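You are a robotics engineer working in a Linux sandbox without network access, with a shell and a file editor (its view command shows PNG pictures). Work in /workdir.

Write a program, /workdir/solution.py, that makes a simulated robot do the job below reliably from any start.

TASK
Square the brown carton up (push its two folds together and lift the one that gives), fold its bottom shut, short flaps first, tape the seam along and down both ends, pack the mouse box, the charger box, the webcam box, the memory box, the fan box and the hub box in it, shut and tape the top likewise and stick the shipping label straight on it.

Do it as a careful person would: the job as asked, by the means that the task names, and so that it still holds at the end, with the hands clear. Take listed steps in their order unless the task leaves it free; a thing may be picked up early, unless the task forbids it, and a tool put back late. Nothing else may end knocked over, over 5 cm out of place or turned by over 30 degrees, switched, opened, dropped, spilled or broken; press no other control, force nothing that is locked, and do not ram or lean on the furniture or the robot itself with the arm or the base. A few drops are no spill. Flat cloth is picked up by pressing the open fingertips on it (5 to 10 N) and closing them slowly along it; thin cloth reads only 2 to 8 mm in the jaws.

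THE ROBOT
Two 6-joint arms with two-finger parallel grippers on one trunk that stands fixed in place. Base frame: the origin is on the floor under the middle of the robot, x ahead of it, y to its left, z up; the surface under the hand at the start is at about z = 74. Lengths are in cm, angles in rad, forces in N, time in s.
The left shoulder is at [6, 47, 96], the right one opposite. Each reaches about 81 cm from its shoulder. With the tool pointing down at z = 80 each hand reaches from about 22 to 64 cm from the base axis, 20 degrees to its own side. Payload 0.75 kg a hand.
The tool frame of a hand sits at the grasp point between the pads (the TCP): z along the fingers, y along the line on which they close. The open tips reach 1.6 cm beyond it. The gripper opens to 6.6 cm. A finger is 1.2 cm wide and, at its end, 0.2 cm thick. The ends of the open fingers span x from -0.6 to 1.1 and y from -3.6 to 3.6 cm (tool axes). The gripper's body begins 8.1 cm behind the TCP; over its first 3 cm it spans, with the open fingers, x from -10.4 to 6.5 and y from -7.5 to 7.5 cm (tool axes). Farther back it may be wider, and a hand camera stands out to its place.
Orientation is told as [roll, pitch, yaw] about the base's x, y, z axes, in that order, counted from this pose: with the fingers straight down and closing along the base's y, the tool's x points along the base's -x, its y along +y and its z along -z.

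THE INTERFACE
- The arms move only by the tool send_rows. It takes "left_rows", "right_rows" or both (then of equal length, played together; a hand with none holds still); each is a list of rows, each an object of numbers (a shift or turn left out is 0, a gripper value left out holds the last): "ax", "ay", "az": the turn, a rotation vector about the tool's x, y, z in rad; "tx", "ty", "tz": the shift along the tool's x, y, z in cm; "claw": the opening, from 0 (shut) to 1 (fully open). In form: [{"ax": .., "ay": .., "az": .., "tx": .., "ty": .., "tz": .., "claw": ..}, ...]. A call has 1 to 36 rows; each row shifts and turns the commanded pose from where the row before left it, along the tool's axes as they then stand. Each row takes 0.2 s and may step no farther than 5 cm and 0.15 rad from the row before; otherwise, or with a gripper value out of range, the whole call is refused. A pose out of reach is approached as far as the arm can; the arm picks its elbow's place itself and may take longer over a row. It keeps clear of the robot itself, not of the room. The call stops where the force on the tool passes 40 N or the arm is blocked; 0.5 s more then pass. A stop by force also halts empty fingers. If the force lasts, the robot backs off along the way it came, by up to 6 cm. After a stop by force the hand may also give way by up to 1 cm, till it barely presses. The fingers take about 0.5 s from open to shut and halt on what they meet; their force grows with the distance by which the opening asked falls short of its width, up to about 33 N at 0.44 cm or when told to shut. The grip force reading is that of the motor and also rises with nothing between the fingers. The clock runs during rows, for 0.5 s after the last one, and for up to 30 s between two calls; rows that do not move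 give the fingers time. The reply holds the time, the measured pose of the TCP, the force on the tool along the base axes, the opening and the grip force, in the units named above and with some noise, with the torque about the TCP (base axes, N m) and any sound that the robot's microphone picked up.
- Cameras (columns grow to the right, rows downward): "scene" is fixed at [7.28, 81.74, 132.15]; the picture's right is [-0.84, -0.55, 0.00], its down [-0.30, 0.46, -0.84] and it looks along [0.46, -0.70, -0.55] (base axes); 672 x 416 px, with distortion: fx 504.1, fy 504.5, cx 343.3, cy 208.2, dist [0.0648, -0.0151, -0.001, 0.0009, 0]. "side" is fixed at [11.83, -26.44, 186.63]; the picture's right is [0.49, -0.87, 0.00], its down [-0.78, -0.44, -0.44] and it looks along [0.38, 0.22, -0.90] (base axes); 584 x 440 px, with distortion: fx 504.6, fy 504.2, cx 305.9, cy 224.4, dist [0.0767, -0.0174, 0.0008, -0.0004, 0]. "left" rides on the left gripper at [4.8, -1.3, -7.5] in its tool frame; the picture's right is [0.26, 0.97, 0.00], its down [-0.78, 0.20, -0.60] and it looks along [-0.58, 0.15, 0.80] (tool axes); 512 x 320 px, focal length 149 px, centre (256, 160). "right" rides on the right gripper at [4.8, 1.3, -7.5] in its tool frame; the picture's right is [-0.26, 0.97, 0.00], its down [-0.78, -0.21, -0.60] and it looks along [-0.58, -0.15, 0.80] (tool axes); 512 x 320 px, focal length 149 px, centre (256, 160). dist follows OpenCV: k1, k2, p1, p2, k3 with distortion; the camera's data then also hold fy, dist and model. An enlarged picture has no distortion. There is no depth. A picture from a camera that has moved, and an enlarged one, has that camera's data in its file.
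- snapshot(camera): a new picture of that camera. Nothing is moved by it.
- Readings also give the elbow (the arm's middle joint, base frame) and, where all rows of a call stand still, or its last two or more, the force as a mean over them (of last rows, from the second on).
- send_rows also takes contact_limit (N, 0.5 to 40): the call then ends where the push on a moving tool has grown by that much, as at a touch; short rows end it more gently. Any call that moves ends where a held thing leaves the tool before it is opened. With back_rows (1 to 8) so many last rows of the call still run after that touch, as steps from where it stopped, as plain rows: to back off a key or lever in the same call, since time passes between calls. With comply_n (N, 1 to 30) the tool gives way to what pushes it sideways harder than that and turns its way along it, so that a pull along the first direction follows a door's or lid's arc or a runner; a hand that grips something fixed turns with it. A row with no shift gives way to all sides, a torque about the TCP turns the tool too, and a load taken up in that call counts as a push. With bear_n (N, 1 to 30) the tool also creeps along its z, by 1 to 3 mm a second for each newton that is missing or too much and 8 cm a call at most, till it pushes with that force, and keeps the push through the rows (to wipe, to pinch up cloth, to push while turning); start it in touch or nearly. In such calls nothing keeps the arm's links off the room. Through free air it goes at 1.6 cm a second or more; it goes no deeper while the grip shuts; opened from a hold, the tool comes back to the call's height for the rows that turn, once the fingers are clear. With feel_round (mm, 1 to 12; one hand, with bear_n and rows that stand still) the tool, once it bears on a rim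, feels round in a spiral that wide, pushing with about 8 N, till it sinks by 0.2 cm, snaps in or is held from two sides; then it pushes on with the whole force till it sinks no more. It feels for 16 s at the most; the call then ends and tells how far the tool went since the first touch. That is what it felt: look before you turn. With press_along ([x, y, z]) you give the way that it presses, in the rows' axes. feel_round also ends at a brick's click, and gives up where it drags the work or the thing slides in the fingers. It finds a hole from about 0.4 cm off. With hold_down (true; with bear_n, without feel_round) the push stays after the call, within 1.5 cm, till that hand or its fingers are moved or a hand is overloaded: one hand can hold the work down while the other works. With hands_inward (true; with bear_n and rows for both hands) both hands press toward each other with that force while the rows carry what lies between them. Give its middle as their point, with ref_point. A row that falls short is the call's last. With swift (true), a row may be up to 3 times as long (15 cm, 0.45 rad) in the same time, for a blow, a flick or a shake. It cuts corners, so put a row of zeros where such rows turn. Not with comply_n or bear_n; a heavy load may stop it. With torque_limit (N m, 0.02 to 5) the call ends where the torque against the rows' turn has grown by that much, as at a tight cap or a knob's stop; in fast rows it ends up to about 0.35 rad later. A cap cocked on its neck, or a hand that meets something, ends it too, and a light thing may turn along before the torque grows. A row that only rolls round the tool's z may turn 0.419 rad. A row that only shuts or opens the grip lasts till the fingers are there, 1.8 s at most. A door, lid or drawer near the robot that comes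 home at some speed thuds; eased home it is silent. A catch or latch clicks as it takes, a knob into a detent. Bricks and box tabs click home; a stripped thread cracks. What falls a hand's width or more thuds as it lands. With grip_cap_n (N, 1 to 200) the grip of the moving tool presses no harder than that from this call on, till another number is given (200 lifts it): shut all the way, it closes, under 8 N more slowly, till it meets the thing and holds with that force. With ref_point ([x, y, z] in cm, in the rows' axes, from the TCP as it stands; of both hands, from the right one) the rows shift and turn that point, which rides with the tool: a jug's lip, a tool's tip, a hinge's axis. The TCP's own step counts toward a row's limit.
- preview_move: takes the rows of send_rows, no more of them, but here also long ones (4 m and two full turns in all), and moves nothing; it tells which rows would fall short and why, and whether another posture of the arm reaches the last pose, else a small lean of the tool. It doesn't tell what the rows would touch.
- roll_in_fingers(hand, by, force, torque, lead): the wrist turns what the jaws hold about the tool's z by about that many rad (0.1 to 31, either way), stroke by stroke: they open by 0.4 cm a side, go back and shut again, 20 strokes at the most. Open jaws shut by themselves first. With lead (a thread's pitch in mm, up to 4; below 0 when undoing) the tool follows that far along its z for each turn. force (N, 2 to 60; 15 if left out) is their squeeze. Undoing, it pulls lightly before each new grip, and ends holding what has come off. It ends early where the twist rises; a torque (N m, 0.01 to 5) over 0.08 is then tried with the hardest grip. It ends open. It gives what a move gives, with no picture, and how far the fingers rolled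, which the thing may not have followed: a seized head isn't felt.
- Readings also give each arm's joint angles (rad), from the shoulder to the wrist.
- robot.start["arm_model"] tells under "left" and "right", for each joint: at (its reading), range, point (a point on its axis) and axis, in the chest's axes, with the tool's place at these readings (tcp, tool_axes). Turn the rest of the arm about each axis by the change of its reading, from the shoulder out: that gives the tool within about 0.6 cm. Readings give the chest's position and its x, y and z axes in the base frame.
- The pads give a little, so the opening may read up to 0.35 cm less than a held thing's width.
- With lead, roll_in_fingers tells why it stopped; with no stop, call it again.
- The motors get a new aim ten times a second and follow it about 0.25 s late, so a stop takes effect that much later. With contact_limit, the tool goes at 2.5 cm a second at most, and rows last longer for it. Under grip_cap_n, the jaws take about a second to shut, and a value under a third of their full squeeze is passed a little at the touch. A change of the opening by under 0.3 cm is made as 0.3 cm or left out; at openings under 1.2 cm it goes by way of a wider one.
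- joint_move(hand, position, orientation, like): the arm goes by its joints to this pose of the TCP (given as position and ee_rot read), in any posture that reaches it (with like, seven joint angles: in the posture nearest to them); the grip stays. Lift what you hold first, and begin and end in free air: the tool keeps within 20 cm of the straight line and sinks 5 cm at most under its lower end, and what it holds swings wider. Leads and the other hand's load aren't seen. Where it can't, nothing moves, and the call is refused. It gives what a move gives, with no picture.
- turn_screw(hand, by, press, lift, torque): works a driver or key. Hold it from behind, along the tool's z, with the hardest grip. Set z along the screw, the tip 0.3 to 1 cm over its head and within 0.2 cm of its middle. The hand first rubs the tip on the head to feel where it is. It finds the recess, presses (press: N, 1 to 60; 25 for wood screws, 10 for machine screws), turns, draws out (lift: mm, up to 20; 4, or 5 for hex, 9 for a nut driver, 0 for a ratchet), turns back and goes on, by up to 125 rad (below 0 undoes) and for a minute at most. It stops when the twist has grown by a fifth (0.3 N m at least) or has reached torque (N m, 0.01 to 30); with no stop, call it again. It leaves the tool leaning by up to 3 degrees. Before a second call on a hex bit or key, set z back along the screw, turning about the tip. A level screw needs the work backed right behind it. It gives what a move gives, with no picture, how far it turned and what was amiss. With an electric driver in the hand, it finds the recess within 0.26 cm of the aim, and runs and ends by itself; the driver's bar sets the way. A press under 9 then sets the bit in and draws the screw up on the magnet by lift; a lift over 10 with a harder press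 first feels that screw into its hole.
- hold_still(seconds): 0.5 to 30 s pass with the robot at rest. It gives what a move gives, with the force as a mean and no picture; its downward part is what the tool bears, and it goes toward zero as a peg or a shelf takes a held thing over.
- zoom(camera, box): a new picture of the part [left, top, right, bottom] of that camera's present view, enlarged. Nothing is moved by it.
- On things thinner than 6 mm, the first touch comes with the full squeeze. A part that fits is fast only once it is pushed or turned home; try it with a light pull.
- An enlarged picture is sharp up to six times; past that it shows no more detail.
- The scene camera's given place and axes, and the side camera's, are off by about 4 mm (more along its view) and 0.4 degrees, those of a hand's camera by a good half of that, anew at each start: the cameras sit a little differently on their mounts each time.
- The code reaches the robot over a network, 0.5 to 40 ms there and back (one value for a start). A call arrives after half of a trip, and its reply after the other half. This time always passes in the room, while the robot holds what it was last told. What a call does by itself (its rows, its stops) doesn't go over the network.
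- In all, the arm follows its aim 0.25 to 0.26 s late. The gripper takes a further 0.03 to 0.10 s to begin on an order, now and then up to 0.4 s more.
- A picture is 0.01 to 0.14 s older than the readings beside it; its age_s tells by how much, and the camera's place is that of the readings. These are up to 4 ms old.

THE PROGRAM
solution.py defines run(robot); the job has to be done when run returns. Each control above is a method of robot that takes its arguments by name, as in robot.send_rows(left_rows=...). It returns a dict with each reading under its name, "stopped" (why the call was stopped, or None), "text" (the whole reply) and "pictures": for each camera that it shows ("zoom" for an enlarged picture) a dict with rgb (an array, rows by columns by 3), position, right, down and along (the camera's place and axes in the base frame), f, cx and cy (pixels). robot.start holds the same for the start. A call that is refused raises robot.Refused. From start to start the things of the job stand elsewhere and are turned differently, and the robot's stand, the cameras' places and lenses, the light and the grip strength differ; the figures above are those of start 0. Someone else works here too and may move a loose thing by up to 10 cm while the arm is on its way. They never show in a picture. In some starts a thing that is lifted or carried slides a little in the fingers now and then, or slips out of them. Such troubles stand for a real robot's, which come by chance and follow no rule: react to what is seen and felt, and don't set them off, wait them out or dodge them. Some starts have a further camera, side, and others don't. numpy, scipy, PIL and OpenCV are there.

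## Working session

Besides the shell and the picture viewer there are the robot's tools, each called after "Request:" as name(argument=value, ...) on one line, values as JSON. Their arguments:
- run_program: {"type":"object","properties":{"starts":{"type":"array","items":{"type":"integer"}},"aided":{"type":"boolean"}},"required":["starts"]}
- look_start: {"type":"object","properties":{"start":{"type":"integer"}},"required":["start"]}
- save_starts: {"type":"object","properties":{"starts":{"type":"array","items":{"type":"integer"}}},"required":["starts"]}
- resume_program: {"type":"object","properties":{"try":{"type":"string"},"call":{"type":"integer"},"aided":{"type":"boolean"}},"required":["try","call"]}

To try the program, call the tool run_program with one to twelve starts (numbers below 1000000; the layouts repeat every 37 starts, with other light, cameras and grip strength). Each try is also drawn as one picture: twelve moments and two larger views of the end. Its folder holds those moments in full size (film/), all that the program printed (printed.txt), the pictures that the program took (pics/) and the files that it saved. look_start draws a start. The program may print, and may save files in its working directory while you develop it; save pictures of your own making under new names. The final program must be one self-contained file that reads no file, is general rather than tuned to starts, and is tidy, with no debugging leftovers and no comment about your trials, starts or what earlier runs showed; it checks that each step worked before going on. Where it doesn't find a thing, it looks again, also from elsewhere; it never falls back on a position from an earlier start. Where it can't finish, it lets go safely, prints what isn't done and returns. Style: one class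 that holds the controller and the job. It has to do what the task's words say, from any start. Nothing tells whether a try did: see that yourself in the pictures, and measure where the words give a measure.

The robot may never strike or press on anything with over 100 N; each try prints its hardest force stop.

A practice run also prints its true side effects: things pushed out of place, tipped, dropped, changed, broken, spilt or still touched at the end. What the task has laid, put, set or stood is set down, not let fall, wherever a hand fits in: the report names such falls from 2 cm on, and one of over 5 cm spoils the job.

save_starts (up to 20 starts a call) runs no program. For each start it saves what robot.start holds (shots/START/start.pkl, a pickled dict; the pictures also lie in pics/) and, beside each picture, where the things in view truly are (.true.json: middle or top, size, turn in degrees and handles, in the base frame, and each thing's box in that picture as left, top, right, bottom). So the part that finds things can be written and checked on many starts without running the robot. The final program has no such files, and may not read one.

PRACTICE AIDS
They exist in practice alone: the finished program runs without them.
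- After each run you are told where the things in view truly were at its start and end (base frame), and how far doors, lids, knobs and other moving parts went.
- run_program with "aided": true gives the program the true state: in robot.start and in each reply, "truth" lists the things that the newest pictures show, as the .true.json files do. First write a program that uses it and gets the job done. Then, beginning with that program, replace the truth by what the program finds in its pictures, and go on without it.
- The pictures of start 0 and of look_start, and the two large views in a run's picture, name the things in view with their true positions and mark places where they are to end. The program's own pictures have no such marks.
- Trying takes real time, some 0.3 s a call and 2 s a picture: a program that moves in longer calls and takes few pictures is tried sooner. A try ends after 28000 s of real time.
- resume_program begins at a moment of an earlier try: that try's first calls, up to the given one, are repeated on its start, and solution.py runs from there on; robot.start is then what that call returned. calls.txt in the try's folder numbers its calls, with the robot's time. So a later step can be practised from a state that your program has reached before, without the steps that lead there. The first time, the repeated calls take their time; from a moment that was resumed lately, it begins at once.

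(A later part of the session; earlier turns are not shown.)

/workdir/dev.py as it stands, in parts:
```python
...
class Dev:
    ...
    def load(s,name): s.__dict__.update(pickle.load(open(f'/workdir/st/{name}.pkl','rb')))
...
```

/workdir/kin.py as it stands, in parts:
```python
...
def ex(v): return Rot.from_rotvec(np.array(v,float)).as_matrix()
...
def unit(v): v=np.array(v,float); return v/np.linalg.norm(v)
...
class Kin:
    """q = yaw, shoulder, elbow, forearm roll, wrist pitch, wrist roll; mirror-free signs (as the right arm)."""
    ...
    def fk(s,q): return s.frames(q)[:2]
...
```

```bash
cd /workdir; cat m.py; cat an4.py; cat an3.py; cat design.py; ls runs/032_start4 runs/032_start11; python m.py runs/032_start4 4 480 'c*.png'
```

```text
import sys,glob,cv2,numpy as np,os
run=sorted(glob.glob('/workdir/runs/*'),key=os.path.getmtime)[-1]
a=sys.argv[1:]
if a and os.path.isdir('/workdir/runs/'+a[0]): run='/workdir/runs/'+a.pop(0)
cols=int(a[0]); w=int(a[1]); fs=[]
for pat in a[2:]: fs+=sorted(glob.glob(run+'/'+pat))
ims=[]
for f in fs:
    im=cv2.imread(f); im=cv2.resize(im,(w,int(w*im.shape[0]/im.shape[1])),interpolation=cv2.INTER_AREA if im.shape[1]>w else cv2.INTER_CUBIC); cv2.putText(im,os.path.basename(f)[:-4],(3,14),0,.5,(0,0,255),1); ims.append(im)
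h=max(i.shape[0] for i in ims); ims=[np.pad(i,((0,h-i.shape[0]),(0,0),(0,0))) for i in ims]
while len(ims)%cols: ims.append(np.zeros_like(ims[0]))
cv2.imwrite('/workdir/v/m.png',np.vstack([np.hstack(ims[i:i+cols]) for i in range(0,len(ims),cols)])); print(run,len(fs))
exec(open('an3.py').read().split('for s in')[0])
for s in (4,11,0):
    o=pickle.load(open(f'runs/031_start{s}/cal.pkl','rb'))[:70 if s else 64]
    Q=np.array([a[0] for a in o]); C=np.array([a[2]['centre'] for a in o]); G=np.array([grav(q) for q in Q]); D=np.sign(np.diff(np.vstack([Q[:1],Q]),axis=0))
    for name,use in(('off',[]),('base t',[0]),('base r',[1]),('len',[2]),('base tr',[0,1]),('base tr+len',[0,1,2]),('+comp',[0,1,2,3]),('+dir',[0,1,2,4])):
        def res(x):
            y=np.zeros((5,6)); y[use]=x[9:].reshape(-1,6); kk=Kin('left'); kk.a+=y[2,0]; kk.b+=y[2,1]; kk.c+=y[2,2]; A=ex(np.radians(y[1,:3]))
            dq=np.radians(x[3:9]+y[3]*G+y[4]*D)
            return np.r_[np.array([A@((lambda p,R:p+R@x[:3])(*kk.fk(q))-k.S)+k.S+y[0,:3]-c for q,c in zip(Q+dq,C)]).ravel(),x[3:]*.03]
        r=least_squares(res,np.zeros(9+6*len(use))); print(s,name,'rms %.3f'%np.sqrt(np.mean(r.fun[:3*len(Q)]**2)),r.x[3:8],*[a[:3 if u<3 else 5] for u,a in zip(use,r.x[9:].reshape(-1,6))])
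import pickle,sys
from kin import *
from scipy.optimize import least_squares
np.set_printoptions(precision=2,suppress=True,linewidth=170)
k=Kin('left')
def grav(q):
    P,R,ax,pt=k.frames(q); E,W=pt[2],pt[3]; z=R[:,2]
    ms=[(1.2,(k.S+E)/2,1),(1.0,(E+W)/2,2),(.9,W+z*8,4)]
    return np.array([sum(m*9.8*np.dot(np.cross(c-pt[j],[0,0,-1]),ax[j])/100 for m,c,jj in ms if jj>=j or (j==3 and jj==4)) for j in range(6)])
for s in (4,11,0):
    o=pickle.load(open(f'runs/031_start{s}/cal.pkl','rb'))
    Q=np.array([a[0] for a in o]); C=np.array([a[2]['centre'] for a in o]); F=[k.fk(q) for q in Q]
    loc=np.array([R.T@(c-p) for (p,R),c in zip(F,C)]); good=np.cumsum(np.linalg.norm(loc,axis=1)>6)==0
    print('start',s,'n',good.sum(),'loc mean',loc[good].mean(0),'sd',loc[good].std(0))
    Q=Q[good];C=C[good]; G=np.array([grav(q) for q in Q]); D=np.sign(np.diff(np.vstack([Q[:1],Q]),axis=0))
    for name,use in(('off',[0]),('off+comp',[0,1]),('off+comp+gsign',[0,1,2]),('off+comp+dir',[0,1,3]),('off+comp+gain',[0,1,4]),('all',[0,1,2,3,4])):
        B=[np.ones_like(Q),G,np.tanh(G/.1),D,Q-Q.mean(0)]
        def res(x):
            dq=sum(np.radians(x[3+6*i:9+6*i])*B[u] for i,u in enumerate(use))
            return np.r_[np.array([(lambda p,R:p+R@x[:3])(*k.fk(q))-c for q,c in zip(Q+dq,C)]).ravel(),x[3:]*.01]
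        r=least_squares(res,np.zeros(3+6*len(use))); print('  ',name,'rms %.3f'%np.sqrt(np.mean(r.fun[:3*len(Q)]**2)),r.x[:3],*r.x[3:].reshape(-1,6))
import os; os.chdir('/tmp')
import sys; sys.path.insert(0,'/workdir')
from dev import *
k=Kin('right'); rng=np.random.default_rng(int(sys.argv[1]))
HAND=np.array([[0,3.6,1.6],[0,-3.6,1.6],[-11,0,-9.7],[-11,0,-14.5],[6.3,0,-7],[0,7.5,-9],[0,-7.5,-9],[0,0,-20.]])
def clear(q):
    P,R,ax,pt=k.frames(q); X=P+HAND@R.T
    return X[:,2].min()>91 and X[:,0].max()<57 and X[:,1].max()<8 and pt[2][2]>103 and X[:,0].min()>12
def J(q,cam):
    P,R,ax,pt=k.frames(q); c=P+R@V(4.8,1.3,-7.5) if cam else P; I=np.eye(3); r=np.radians(1)
    cols=[np.r_[np.cross(a,c-p)*r,a] for a,p in zip(ax,pt)]+[np.r_[e,0,0,0] for e in I]+[np.r_[np.cross(e,c-k.S)*r,e] for e in I]
    cols+=[np.r_[e,0,0,0]*cam for e in R.T]+[np.r_[0,0,0,e]*cam for e in R.T]
    return np.array(cols).T
prior=np.diag(1/np.r_[1,1,1,4,3,4,[.5]*3,[.6]*3,[.23]*3,[.23]*3]**2)
C=[];W=[]
while len(C)<1500:
    cam=rng.uniform([22,-45,97],[50,0,125]); tg=V(52,rng.uniform(-12,10),76)
    if not 32<np.linalg.norm(tg-cam)<52 or unit(tg-cam)[2]>-.55: continue
    p,R=lookpose('right',cam,tg); R2=ex(unit(tg-cam)*rng.uniform(-np.pi,np.pi))@R; p=cam-R2@V(4.8,1.3,-7.5)
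    q=k.ik(p,R2,V(0,0,0,0,rng.choice([-1.5,1.5]),0))
    if k.ok(q,.15) and abs(q[4])>.3 and clear(q) and abs(q[3])<2.2 and abs(q[5])<2.6: C.append(q)
while len(W)<200:
    p=rng.uniform([30,-40,75],[55,10,105]); z=unit(rng.normal(size=3)*[1,1,.5]-UP); q=k.ik(p,tool(z,rng.normal(size=3)))
    if k.ok(q): W.append(J(q,0)[:3])
M=sum(j.T@j for j in W)/200; F=[J(q,1).T@J(q,1)/.1**2 for q in C]
def cost(S): return np.sqrt(np.trace(np.linalg.solve(prior+sum(F[i] for i in S),M)))
for n in (4,5,6,8):
    S=list(rng.choice(len(C),n))
    for it in range(3):
        for j in range(n): S[j]=min(range(len(C)),key=lambda i:cost(S[:j]+[i]+S[j+1:]))
    print(n,'%.3f'%cost(S))
    if n==6:
        import itertools
        home=k.ik(V(30,-35,105),R0)
        def ok(a,b): return all(clear(a+(b-a)*f) for f in np.linspace(0,1,25))
        N=[home]+[C[i] for i in S]; D=np.array([[np.abs(a-b).max()+100*(not ok(a,b)) for a in N] for b in N])
        o=min(itertools.permutations(range(1,7)),key=lambda o:sum(D[a,b] for a,b in zip((0,)+o,o+(0,)))); print(sum(D[a,b] for a,b in zip((0,)+o,o+(0,))))
        for i in o: print(N[i].round(2).tolist(),k.fk(N[i])[0],k.fk(N[i])[1][:,2])
runs/032_start11:
c04.png
c05.png
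c06.png
c07.png
c08.png
c09.png
c10.png
c11.png
c12.png
c13.png
c14.png
c15.png
cal.pkl
calls.txt
film
film.png
log.txt
pics
printed.txt
solution.py

runs/032_start4:
c04.png
c05.png
c06.png
c07.png
c08.png
c09.png
c10.png
c11.png
c12.png
c13.png
c14.png
c15.png
cal.pkl
calls.txt
film
film.png
log.txt
pics
printed.txt
solution.pyTraceback (most recent call last):
  File "/workdir/m.py", line 5, in <module>
    cols=int(a[0]); w=int(a[1]); fs=[]
ValueError: invalid literal for int() with base 10: 'runs/032_start4'
```

View /workdir/v/m.png

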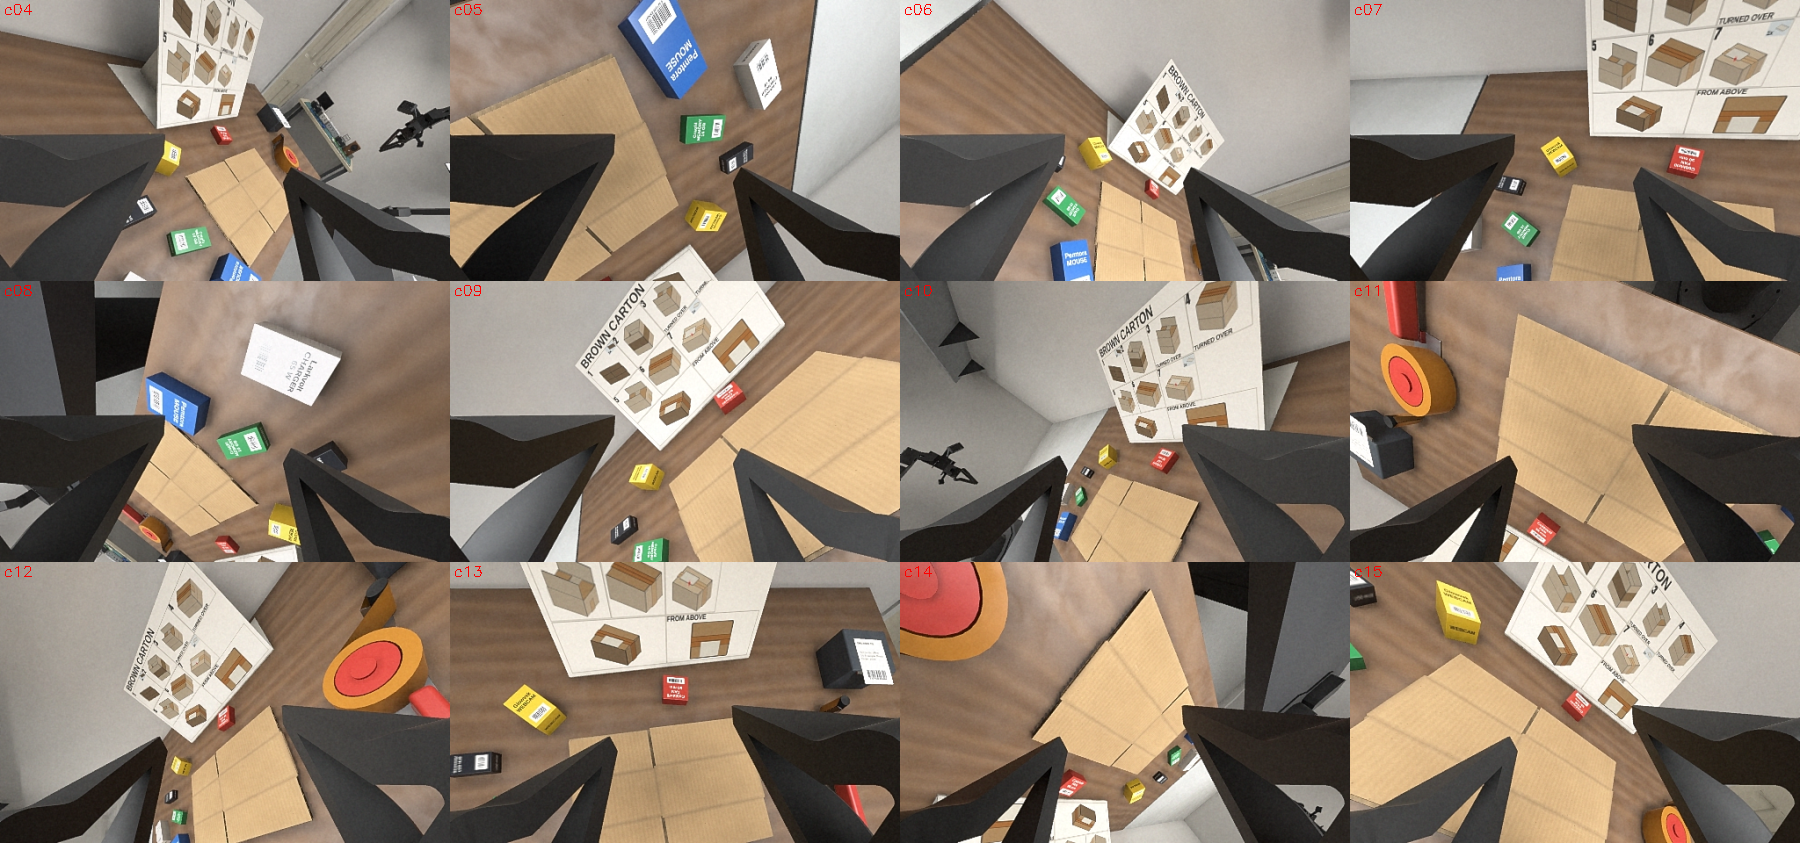

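```bash
cd /workdir; python -c "
import pickle,numpy as np
o,t=pickle.load(open('runs/032_start4/cal.pkl','rb'))
for a in t: print({k:v for k,v in a.items() if k not in('box','boxes')})
for c,q,p in o[:4]: print(c,{k:(v if k!='rgb' else v.shape) for k,v in p.items()})
import cv2; print(cv2.__version__)
import scipy; print(scipy.__version__)
"; cat ortho.py; cat tr.py
```

```text
{'name': 'brown carton', 'centre': [44.5, 1.3, 74.2], 'size': [22.0, 10.1, 0.4], 'yaw': -91.0, 'tilt': 0, 'foot_top_z': [74.0, 74.3]}
{'name': 'mouse box', 'centre': [33.2, 18.3, 75.9], 'size': [5.6, 9.6, 3.8], 'yaw': -71.0, 'tilt': 0, 'foot_top_z': [74.0, 77.8]}
{'name': 'brown carton inside', 'top': [40.0, 1.3, 82.3], 'size': [20.8, 14.8], 'yaw': -91.0}
{'name': 'charger box', 'centre': [42.4, 34.0, 75.7], 'size': [4.8, 9.0, 3.4], 'yaw': -69.0, 'tilt': 0, 'foot_top_z': [74.0, 77.4]}
{'name': 'webcam box', 'centre': [63.4, 16.1, 76.3], 'size': [5.0, 7.0, 4.6], 'yaw': -46.0, 'tilt': 0, 'foot_top_z': [74.0, 78.6]}
{'name': 'memory box', 'centre': [45.3, 21.3, 75.0], 'size': [4.2, 8.0, 2.0], 'yaw': 156.0, 'tilt': 0, 'foot_top_z': [74.0, 76.0]}
{'name': 'fan box', 'centre': [65.4, -11.1, 75.2], 'size': [5.4, 5.6, 2.4], 'yaw': 79.0, 'tilt': 0, 'foot_top_z': [74.0, 76.4]}
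{'name': 'hub box', 'centre': [55.2, 27.7, 75.2], 'size': [3.6, 7.4, 2.4], 'yaw': -3.0, 'tilt': 0, 'foot_top_z': [74.0, 76.4]}
{'name': 'shipping label', 'centre': [64.2, -56.7, 81.5], 'size': [7.6, 11.4, 0.0], 'yaw': -97.0, 'tilt': 0, 'foot_top_z': [81.4, 81.6]}
{'name': 'brown carton back bottom flap', 'centre': [35.2, -14.6, 75.1], 'handles': [[31.9, -18.2, 75.1]], 'moves': 'turns', 'axis': [-0.01, -1.0, 0.0], 'pivot': [39.2, -14.7, 75.1], 'now': 0.0, 'shut_open': [90.0, 0.0]}
{'name': 'brown carton back wall', 'centre': [44.3, -14.7, 75.1], 'moves': 'turns', 'axis': [-1.0, 0.01, 0.0], 'pivot': [44.2, -25.7, 74.9], 'now': 178.0, 'shut_open': [90.0, 0.0]}
{'name': 'brown carton front bottom flap', 'centre': [35.3, 1.4, 74.2], 'handles': [[32.2, 5.0, 74.2]], 'moves': 'turns', 'axis': [0.01, 1.0, 0.0], 'pivot': [39.4, 1.3, 74.2], 'now': 0.0, 'shut_open': [90.0, 0.0]}
{'name': 'brown carton left bottom flap', 'centre': [35.8, 4.4, 74.8], 'handles': [[32.5, 1.8, 74.9]], 'moves': 'turns', 'axis': [-0.01, -1.0, 0.03], 'pivot': [39.8, 4.3, 74.8], 'now': 0.0, 'shut_open': [90.0, 0.0]}
{'name': 'brown carton left wall', 'centre': [44.5, 4.3, 74.8], 'moves': 'turns', 'axis': [-1.0, 0.01, 0.0], 'pivot': [44.4, -3.7, 74.9], 'now': 2.0, 'shut_open': [90.0, 0.0]}
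{'name': 'brown carton back top flap', 'centre': [53.4, -14.8, 75.1], 'handles': [[56.7, -14.9, 75.1]], 'moves': 'turns', 'axis': [0.01, 1.0, 0.0], 'pivot': [49.4, -14.8, 75.1], 'now': 0.0, 'shut_open': [90.0, 0.0]}
{'name': 'brown carton left top flap', 'centre': [53.3, 4.2, 74.8], 'handles': [[56.5, 4.2, 74.8]], 'moves': 'turns', 'axis': [0.01, 1.0, -0.03], 'pivot': [49.2, 4.2, 74.8], 'now': 0.0, 'shut_open': [90.0, 0.0]}
scene {'position': array([ 16.51,  83.05, 126.67]), 'right': array([-0.9697, -0.2443,  0.    ]), 'down': array([-0.1165,  0.4623, -0.8791]), 'along': array([ 0.2148, -0.8524, -0.4767]), 'f': 533.1, 'cx': 343.3, 'cy': 208.2, 'fy': 533.5, 'dist': array([ 0.0648, -0.0151, -0.001 ,  0.0009,  0.    ]), 'model': 'radial', 'age_s': 0.098, 'rgb': (416, 672, 3)}
side {'position': array([ 20.02,  -3.77, 193.05]), 'right': array([ 0.1324, -0.9912,  0.    ]), 'down': array([-0.9733, -0.1301, -0.1892]), 'along': array([ 0.1875,  0.0251, -0.9819]), 'f': 420.3, 'cx': 305.9, 'cy': 224.4, 'fy': 420.0, 'dist': array([ 0.0767, -0.0174,  0.0008, -0.0004,  0.    ]), 'model': 'radial', 'age_s': 0.107, 'rgb': (440, 584, 3)}
side {'position': array([ 20.02,  -3.77, 193.05]), 'right': array([ 0.1324, -0.9912,  0.    ]), 'down': array([-0.9733, -0.1301, -0.1892]), 'along': array([ 0.1875,  0.0251, -0.9819]), 'f': 839.1, 'cx': 324.6, 'cy': 278.3, 'age_s': 0.114, 'rgb': (443, 584, 3)}
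left {'position': array([ 48.53,  44.12, 107.24]), 'right': array([-0.528 , -0.5422,  0.6535]), 'down': array([-0.8472,  0.2831, -0.4496]), 'along': array([ 0.0588, -0.7911, -0.6089]), 'f': 211.7, 'cx': 256.0, 'cy': 227.6, 'age_s': 0.093, 'rgb': (320, 512, 3)}
4.12.0
1.16.1
import numpy as np,cv2,pickle
def proj(p,X):
    q=(X-p['position'])@np.array([p['right'],p['down'],p['along']]).T
    n=q[...,:2]/np.maximum(q[...,2:],1e-3)
    if 'dist' in p:
        k1,k2,p1,p2,_=p['dist']; x,y=n[...,0],n[...,1]; r2=np.minimum(x*x+y*y,2); g=1+k1*r2+k2*r2*r2
        n=np.stack([x*g+2*p1*x*y+p2*(r2+2*x*x),y*g+p1*(r2+2*y*y)+2*p2*x*y],-1)
    return n*[p['f'],p.get('fy',p['f'])]+[p['cx'],p['cy']]
def ortho(p,z,x0,x1,y0,y1,s,grid=10):
    X,Y=np.meshgrid(np.arange(x1,x0,-1/s),np.arange(y1,y0,-1/s),indexing='ij')
    u=proj(p,np.stack([X,Y,X*0+z],-1)).astype('f4'); im=cv2.remap(p['rgb'],u[...,0],u[...,1],cv2.INTER_LINEAR)
    if grid:
        for x in np.arange(np.ceil(x0/grid)*grid,x1,grid): cv2.line(im,(0,int((x1-x)*s)),(9999,int((x1-x)*s)),(0,160,255),1); cv2.putText(im,'%g'%x,(2,int((x1-x)*s)-2),0,.4,(255,0,0))
        for y in np.arange(np.ceil(y0/grid)*grid,y1,grid): cv2.line(im,(int((y1-y)*s),0),(int((y1-y)*s),9999),(0,160,255),1); cv2.putText(im,'%g'%y,(int((y1-y)*s)+2,12),0,.4,(255,0,0))
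    return im
if __name__=='__main__':
    o=[]
    for i,c,z in((1,'scene',83.3),(1,'side',83.3),(19,'side',74),(25,'side',74)):
        s=pickle.load(open(f'shots/{i}/start.pkl','rb')); o.append(ortho(s['pictures'][c],z,-10,100,-80,80,3.8))
    cv2.imwrite('v/m.png',np.vstack([np.hstack(o[:2]),np.hstack(o[2:])])[...,::-1])
import json,glob,pickle
def truth(i):
    T={}
    for f in glob.glob(f'shots/{i}/pics/*.true.json'):
        for t in json.load(open(f))['things']: T[t['name']]=t
    return T
if __name__=='__main__':
    names=set()
    for i in range(37):
        T=truth(i); names|=set(T)
        s=pickle.load(open(f'shots/{i}/start.pkl','rb'))
        c=T['brown carton'];l=T.get('shipping label',{})
        print(i,'side' in s['pictures'],c['centre'],c['size'],c['yaw'],'| lab',l.get('centre'),l.get('yaw'),l.get('size'),T['brown carton back wall']['now'] if 'brown carton back wall' in T else None)
    print(names)
```

```bash
cd /workdir; cat > cal.py <<'EOF'
import pickle,sys,time,cv2
from kin import *
from ortho import proj
np.set_printoptions(precision=2,suppress=True,linewidth=170)
UP=np.array([0,0,1.]); KIN={h:Kin(h) for h in('left','right')}
def axes(p):
    U,_,Vt=np.linalg.svd(np.column_stack([p['right'],p['down'],p['along']])); return U@Vt
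class View:
    def __init__(s,cam,q,p):
        s.cam,s.q,s.p=cam,q,p; s.c0=np.array(p['position'],float); s.A0=axes(p); s.c,s.A=s.c0,s.A0
        s.gray=cv2.cvtColor(p['rgb'],cv2.COLOR_RGB2GRAY)
        if q is not None:
            P,R=KIN[cam].fk(q); s.m=R.T@(s.c0-P); s.M=R.T@s.A0
    def place(s,x):
        if s.q is None: s.c=s.c0+x[:3]; s.A=ex(x[3:6])@s.A0; return
        k=KIN[s.cam]; P,R=k.fk(s.q+x[:6]); B=ex(x[9:12]); P=k.S+B@(P-k.S)+x[6:9]; R=B@R
        s.c=P+R@(s.m+x[12:15]); s.A=R@ex(x[15:18])@s.M
    def pix(s,X):
        q=(X-s.c)@s.A; return q[...,:2]/np.maximum(q[...,2:],1e-3)*s.p['f']+[s.p['cx'],s.p['cy']]
def feats(v,o,a,b,size,sc):
    g=np.stack(np.meshgrid(np.arange(size[0]*sc)/sc,np.arange(size[1]*sc)/sc),-1); X=o+g[...,:1]*a+g[...,1:]*b
    u=v.pix(X).astype('f4'); im=cv2.remap(v.gray,u[...,0],u[...,1],cv2.INTER_CUBIC)
    m=np.full(v.gray.shape,255,'u1')
    mask=cv2.erode(cv2.remap(m,u[...,0],u[...,1],cv2.INTER_NEAREST),np.ones((9,9),'u1'))
    sift=cv2.SIFT_create(1500,contrastThreshold=.02,enable_precise_upscale=True); kp=list({k.pt:k for k in sift.detect(im,mask)}.values())
    for k in kp: k.angle=0
    kp,de=sift.compute(im,kp)
    if not kp: return np.zeros((0,3)),np.zeros((0,2)),np.zeros((0,128),'f4'),np.zeros(0),im
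    pt=np.array([k.pt for k in kp])/sc; X=o+pt[:,:1]*a+pt[:,1:]*b; q=(X-v.c)@v.A
    de=np.sqrt(de/de.sum(1,keepdims=True))
    return X,q[:,:2]/q[:,2:],de,np.array([k.size for k in kp]),im
def match(F,G,rad):
    if len(F[0])<5 or len(G[0])<5: return np.zeros((0,2),int)
    D=2-2*F[2]@G[2].T; D[(np.linalg.norm(F[0][:,None]-G[0],axis=2)>rad)|(np.abs(np.log(F[3][:,None]/G[3]))>.5)]=9
    j=D.argmin(1); i=np.arange(len(j)); two=np.partition(D,1,axis=1)[:,:2]
    ok=(D.argmin(0)[j]==i)&(two[:,0]<.6*np.minimum(two[:,1],.5))
    return np.c_[i,j][ok]
if __name__=='__main__':
    o,t=pickle.load(open(sys.argv[1],'rb')); Vs=[View(*a) for a in o[2:]]
    lean=.3; up=np.array([np.sin(lean),0,np.cos(lean)])
    for name,pl in(('t',(np.array([75,50,75.]),np.array([0,-1.,0]),np.array([-1.,0,0]),(110,55),6)),('p',(np.array([69,30,74.])+up*50,np.array([0,-1.,0]),-up,(70,52),8))):
        t0=time.time(); F=[feats(v,*pl) for v in Vs]; print([len(f[0]) for f in F],time.time()-t0)
        print(np.array([[len(match(a,b,10)) if a is not b else 0 for a in F] for b in F]))
        ims=[cv2.resize(f[4],None,fx=.7,fy=.7,interpolation=cv2.INTER_AREA) for f in F]; ims+=[ims[0]*0]*(16-len(ims))
        cv2.imwrite(f'v/{name}.png',np.vstack([np.hstack(ims[i:i+4]) for i in range(0,16,4)]))
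EOF
python cal.py runs/032_start4/cal.pkl
```

```text
[321, 425, 306, 459, 358, 412, 362, 619, 334, 485, 322, 536, 373] 1.1176295280456543
[[  0  19  45  26  46  29  33  39  22  24  39  14  20]
 [ 19   0  20  34  20  66  10  18   8  16  15  11   9]
 [ 46  22   0  29  50  31  49  27   9  20  20  12  13]
 [ 26  37  28   0  27  47  39  28   9  28  11  19  26]
 [ 42  22  53  27   0  17  52  37  12  18  42  28  14]
 [ 28  69  34  46  15   0   6  17   8  12  10  13   8]
 [ 26  11  43  46  49   6   0  47  17  41  28  16  47]
 [ 32  17  25  33  31  17  49   0   6  37  22 100  13]
 [ 20   7   6  15  12   7  14   5   0  12  23  11  37]
 [ 22  14  21  22  10  16  35  33  15   0  25  11  36]
 [ 33  14  18  13  43   9  27  21  25  21   0  10  38]
 [ 12  14  13  22  26  14  15  99  10   9   9   0   6]
 [ 18   6   8  27  11   5  40   8  38  32  37   3   0]]
[237, 613, 125, 1164, 273, 172, 546, 791, 205, 1191, 246, 229, 691] 1.1344213485717773
[[  0   6   6  31  45   4  35  28   6  53  45   9  37]
 [  3   0   4  70   8  22  16  11   4  29   7   3  38]
 [  4   5   0   6   4   0  14   2   0   6   5   3   8]
 [ 29  65   4   0  68  11 152  42   8 138  34  22  97]
 [ 49  15   5  77   0   6 101  56   6  86  50  24  90]
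 [  3  27   1  11   7   0   8   8   1   4   1   7   7]
 [ 32  22  13 160  97   5   0 107  21 186  47  23 141]
 [ 28   6   2  61  58   8 113   0   3 236  30  42  76]
 [  5   4   0   6   8   0  22   2   0  14  13   3  52]
 [ 38  18   6 158  76   2 165 217  12   0  39  36 135]
 [ 46   8   3  38  60   4  48  34  12  56   0  13  58]
 [  7   3   3  27  27   4  27  45   3  42   7   0  12]
 [ 45  41   9 111  91   5 130  87  44 154  54   7   0]]
```

View /workdir/v/p.png

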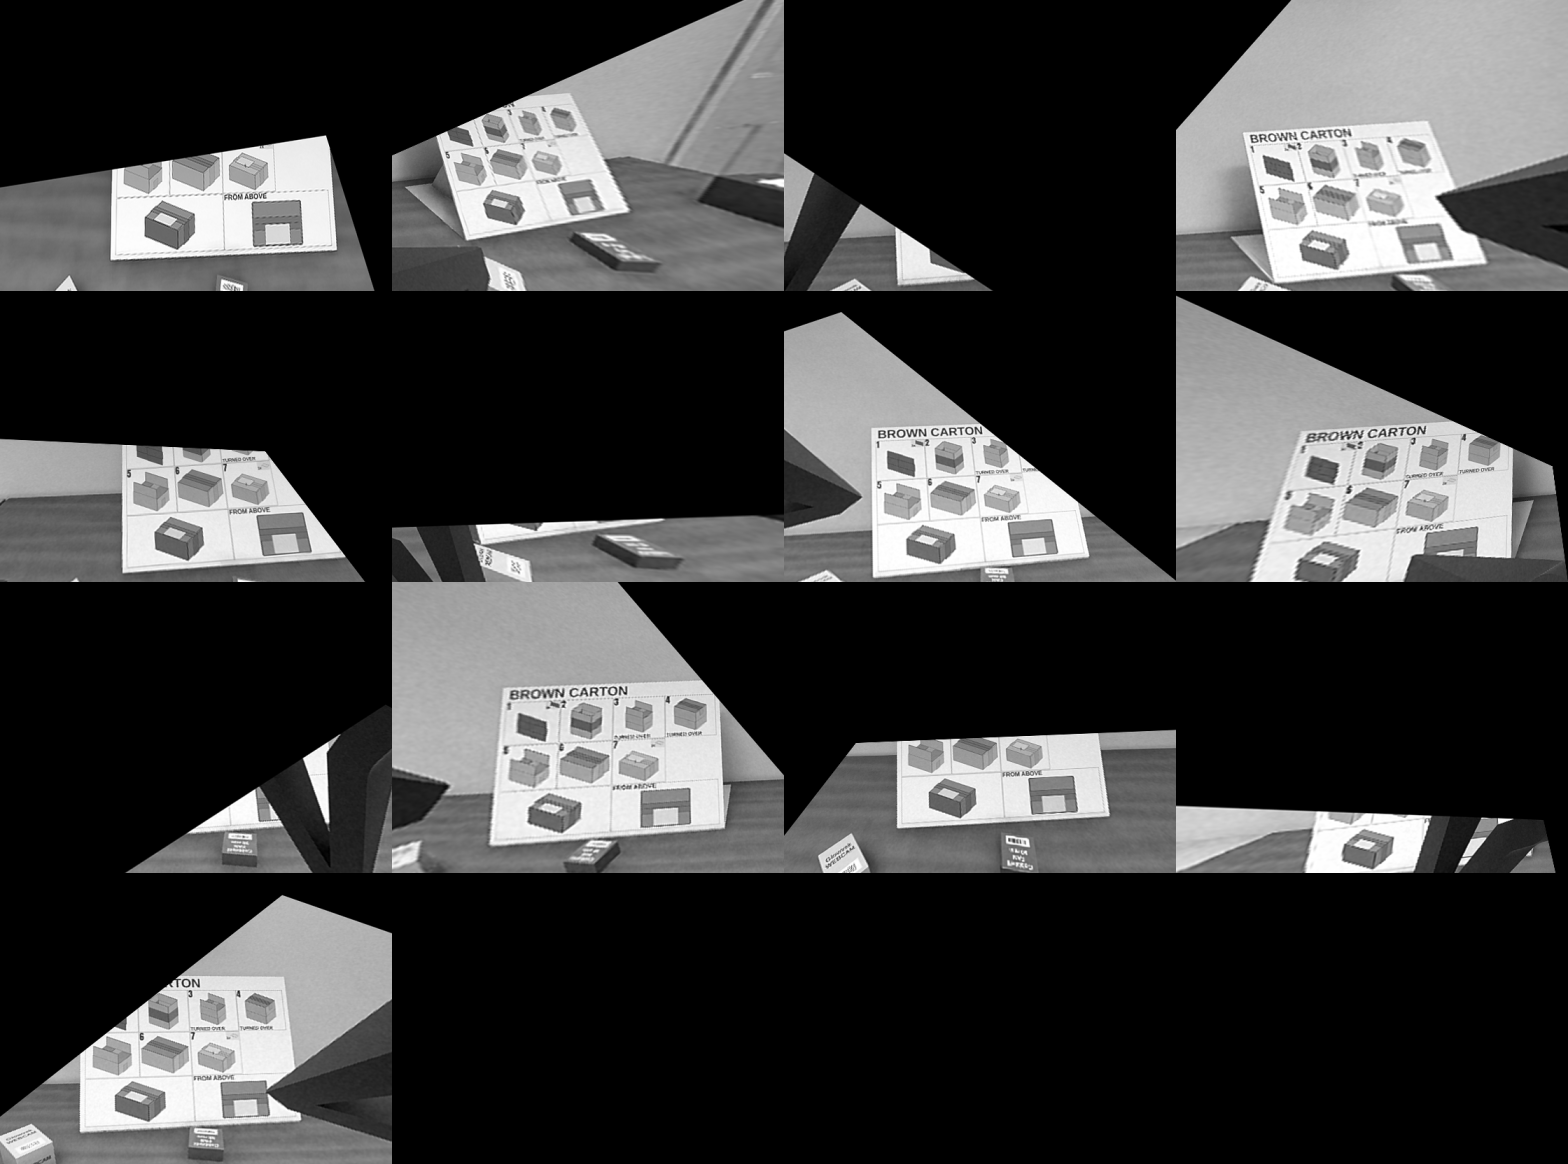

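```bash
cd /workdir; cat > cal2.py <<'EOF'
from cal import *
import itertools
SIG={'arm':np.r_[np.radians([1,1,1,4,3,4]),[.5,.5,.2],np.radians([.4,.4,.4]),[.2]*3,np.radians([.23]*3)],'fix':np.r_[[.4]*3,np.radians([.4]*3)]}
TRUE={4:([-.6,0,.13,3.95,1.34],[.47,-.35,0],[.32,-.1,-.6]),11:([.62,.04,-.32,-4.14,1.79],[.41,.41,-.11],[-.29,0,.62])}
def fkx(h,q,x):
    k=KIN[h]; P,R=k.fk(q+x[:6]); B=ex(x[9:12]); return k.S+B@(P-k.S)+x[6:9],B@R
def gather(Vs,planes,rad):
    M=[]
    for pl in planes:
        F=[feats(v,*pl) for v in Vs]
        for i,j in itertools.combinations(range(len(Vs)),2):
            m=match(F[i],F[j],rad)
            if len(m)<6: continue
            a,b=F[i][0][m[:,0]],F[j][0][m[:,1]]
            M.append(np.c_[np.full(len(m),i),np.full(len(m),j),F[i][1][m[:,0]],F[j][1][m[:,1]],np.full(len(m),pl is planes[0]),np.maximum(F[i][3][m[:,0]],F[j][3][m[:,1]])])
    return np.vstack(M)
def solve(Vs,M,z,scales):
    cams=sorted({v.cam for v in Vs}); sig=[SIG['arm' if c in KIN else 'fix'] for c in cams]; ed=np.cumsum([0]+[len(s) for s in sig]); sig=np.concatenate(sig)
    if z is None: z=np.zeros(len(sig))
    I,J=M[:,0].astype(int),M[:,1].astype(int); a=np.c_[M[:,2:4],I*0+1]; b=np.c_[M[:,4:6],I*0+1]; a/=np.linalg.norm(a,axis=1)[:,None]; b/=np.linalg.norm(b,axis=1)[:,None]
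    def rays(z):
        x=z*sig
        for v in Vs: k=cams.index(v.cam); v.place(x[ed[k]:ed[k+1]])
        C=np.array([v.c for v in Vs]); A=np.array([v.A for v in Vs])
        return C[I],np.einsum('nij,nj->ni',A[I],a),C[J],np.einsum('nij,nj->ni',A[J],b)
    def res(z):
        c,d,e,f=rays(z); B=e-c; n1,n2=np.cross(B,d),np.cross(B,f)
        return (n1*f).sum(1)/np.sqrt((n1*n1).sum(1)+(n2*n2).sum(1))
    for s in scales:
        r=res(z); Jc=np.column_stack([(res(z+1e-4*e)-r)/1e-4 for e in np.eye(len(z))])
        dz=z*0
        for it in range(5):
            w=1/(1+((r+Jc@dz)/s)**2)**2/s**2/4
            dz=-np.linalg.solve(Jc.T@(Jc*w[:,None])+np.eye(len(z)),Jc.T@(w*r)+z)
        z=z+dz
    r=res(z); c,d,e,f=rays(z); n=np.cross(d,f); t=(np.cross(e-c,f)*n).sum(1)/(n*n).sum(1)
    return z,{c:(z*sig)[ed[k]:ed[k+1]] for k,c in enumerate(cams)},r,c+d*t[:,None]
def report(X,st):
    for c,x in X.items():
        print(c,np.degrees(x[:6]) if c in KIN else np.r_[x[:3],np.degrees(x[3:])],x[6:9],np.degrees(x[9:12]),x[12:15],np.degrees(x[15:]))
    if st in TRUE:
        dq,t,r=TRUE[st]; xt=np.r_[np.radians(dq),0,t,np.radians(r)]; rng=np.random.default_rng(0); E=[]
        while len(E)<200:
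            p=rng.uniform([30,-10,75],[55,40,105]); z=unit(rng.normal(size=3)*[1,1,.5]-UP); y=unit(np.cross(z,rng.normal(size=3))); q=KIN['left'].ik(p,np.c_[np.cross(y,z),y,z])
            if KIN['left'].ok(q): E.append(fkx('left',q,X['left'])[0]-fkx('left',q,xt)[0])
        print('tcp err mean',np.mean(E,0),'sd',np.std(E,0))
if __name__=='__main__':
    o,t=pickle.load(open(sys.argv[1],'rb')); Vs=[View(*a) for a in o[2:]]; st=int(sys.argv[1].split('start')[1].split('/')[0])
    lean=.55; up=np.array([np.sin(lean),0,np.cos(lean)]); t0=time.time()
    planes=[(np.array([69,30,74.])+up*40,np.array([0,-1.,0]),-up,(70,42),8),(np.array([75,50,75.]),np.array([0,-1.,0]),np.array([-1.,0,0]),(110,55),6)]
    M=gather(Vs,planes,10); z,X,r,P=solve(Vs,M,None,[.08,.04,.02,.01,.005,.003]); print(len(M),(abs(r)<.004).mean(),np.median(abs(r)),time.time()-t0); report(X,st)
    g=(abs(r)<.003)&(M[:,6]>0)&(P[:,2]>78)&(P[:,0]>65)&(P[:,0]<100); Q=P[g]
    for it in range(6):
        c=Q.mean(0); n=np.linalg.svd(Q-c,full_matrices=False)[2][2]; d=abs((P[g]-c)@n); Q=P[g][d<max(.3,np.percentile(d,80-it*2))]
    n*=np.sign(n[2]); up=unit(UP-n*n[2]); a=np.cross(up,n); print('placard',c,n,'lean',np.arcsin(n[2]),'foot',c-up*(c[2]-74)/up[2],np.median(d))
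    planes[0]=(c-a*25+up*20,a,-up,(50,40),10)
    M=gather(Vs,planes,2.5); z,X,r,P=solve(Vs,M,z,[.005,.003,.002,.002]); print(len(M),(abs(r)<.004).mean(),np.median(abs(r)),time.time()-t0); report(X,st)
    g=(abs(r)<.002)&(M[:,6]==0); print(np.histogram(P[g,2],np.arange(73,80,.25))[0])
EOF
python cal2.py runs/032_start4/cal.pkl; python cal2.py runs/032_start11/cal.pkl
```

```text
6222 0.7966891674702667 0.0012165832768945915 3.674403429031372
left [-0.39 -0.18 -0.01  4.15  1.39  0.9 ] [ 0.19 -0.25 -0.1 ] [ 0.2   0.37 -0.06] [-0.2  -0.22 -0.02] [-0.33 -0.3   0.03]
right [-1.38  0.05 -0.03  4.63 -0.43 -1.44] [0.01 0.23 0.02] [ 0.26 -0.03 -0.22] [0.1  0.34 0.18] [ 0.   -0.46 -0.04]
side [-0.13  0.01  0.34 -0.02 -0.04  0.39] [] [] [] []
tcp err mean [ 0.09  0.5  -0.12] sd [0.15 0.12 0.07]
placard [80.12 -5.63 88.22] [-0.87 -0.03  0.5 ] lean 0.522156503649673 foot [71.94 -5.91 74.  ] 0.19682609314821337
9923 0.8751385669656354 0.0010229998534477867 8.008116960525513
left [-0.55 -0.42  0.22  4.13  1.42  0.68] [ 0.26 -0.18 -0.11] [ 0.35  0.39 -0.09] [-0.18 -0.31  0.03] [-0.42 -0.35  0.04]
right [-1.31  0.07 -0.04  4.65 -0.41 -1.37] [ 0.03  0.1  -0.02] [ 0.15  0.05 -0.21] [0.2  0.46 0.1 ] [ 0.08 -0.51 -0.05]
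side [-0.18  0.05  0.52 -0.09  0.01  0.42] [] [] [] []
tcp err mean [-0.01  0.54 -0.13] sd [0.12 0.08 0.05]
[ 26  21  32  40  62  75  96 115 105 117 117 133 170  99  31  19  14   9  15  15  11   8   6   1   0   3   2]
4424 0.8306962025316456 0.0012787226499757368 2.9210901260375977
left [ 1.15 -0.91 -0.44 -3.8   1.81 -0.24] [0.04 0.24 0.05] [-0.2   0.21  0.18] [-0.05  0.04  0.14] [ 0.    0.37 -0.01]
right [-0.58 -1.31  0.6   1.41 -0.24 -2.99] [ 0.05 -0.15 -0.09] [-0.19 -0.06 -0.09] [ 0.04  0.13 -0.08] [ 0.15  0.24 -0.02]
side [-0.06 -0.06  0.16 -0.22 -0.05 -0.12] [] [] [] []
tcp err mean [-0.21 -0.16  0.77] sd [0.09 0.12 0.15]
placard [77.37  6.07 87.17] [-0.87 -0.    0.49] lean 0.5172627814170708 foot [69.88  6.03 74.  ] 0.16562688087572014
5162 0.8930647036032545 0.0010758100190746754 5.960098743438721
left [ 1.22 -1.24 -0.34 -3.76  1.79  0.  ] [0.15 0.24 0.04] [-0.32  0.36  0.2 ] [-0.15  0.13  0.16] [ 0.03  0.54 -0.01]
right [-0.68 -1.41  0.61  1.4  -0.32 -3.13] [ 0.02 -0.19 -0.11] [-0.13 -0.   -0.11] [ 0.19  0.14 -0.01] [ 0.19  0.3  -0.02]
side [-0.11 -0.03  0.29 -0.26 -0.17 -0.07] [] [] [] []
tcp err mean [-0.08 -0.11  0.92] sd [0.11 0.16 0.21]
[ 0  2  4  7  9  9 13  8 21 31 49 43 41 48 58 56 61 81 22  9  6  6  5  8  5  3  5]
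```

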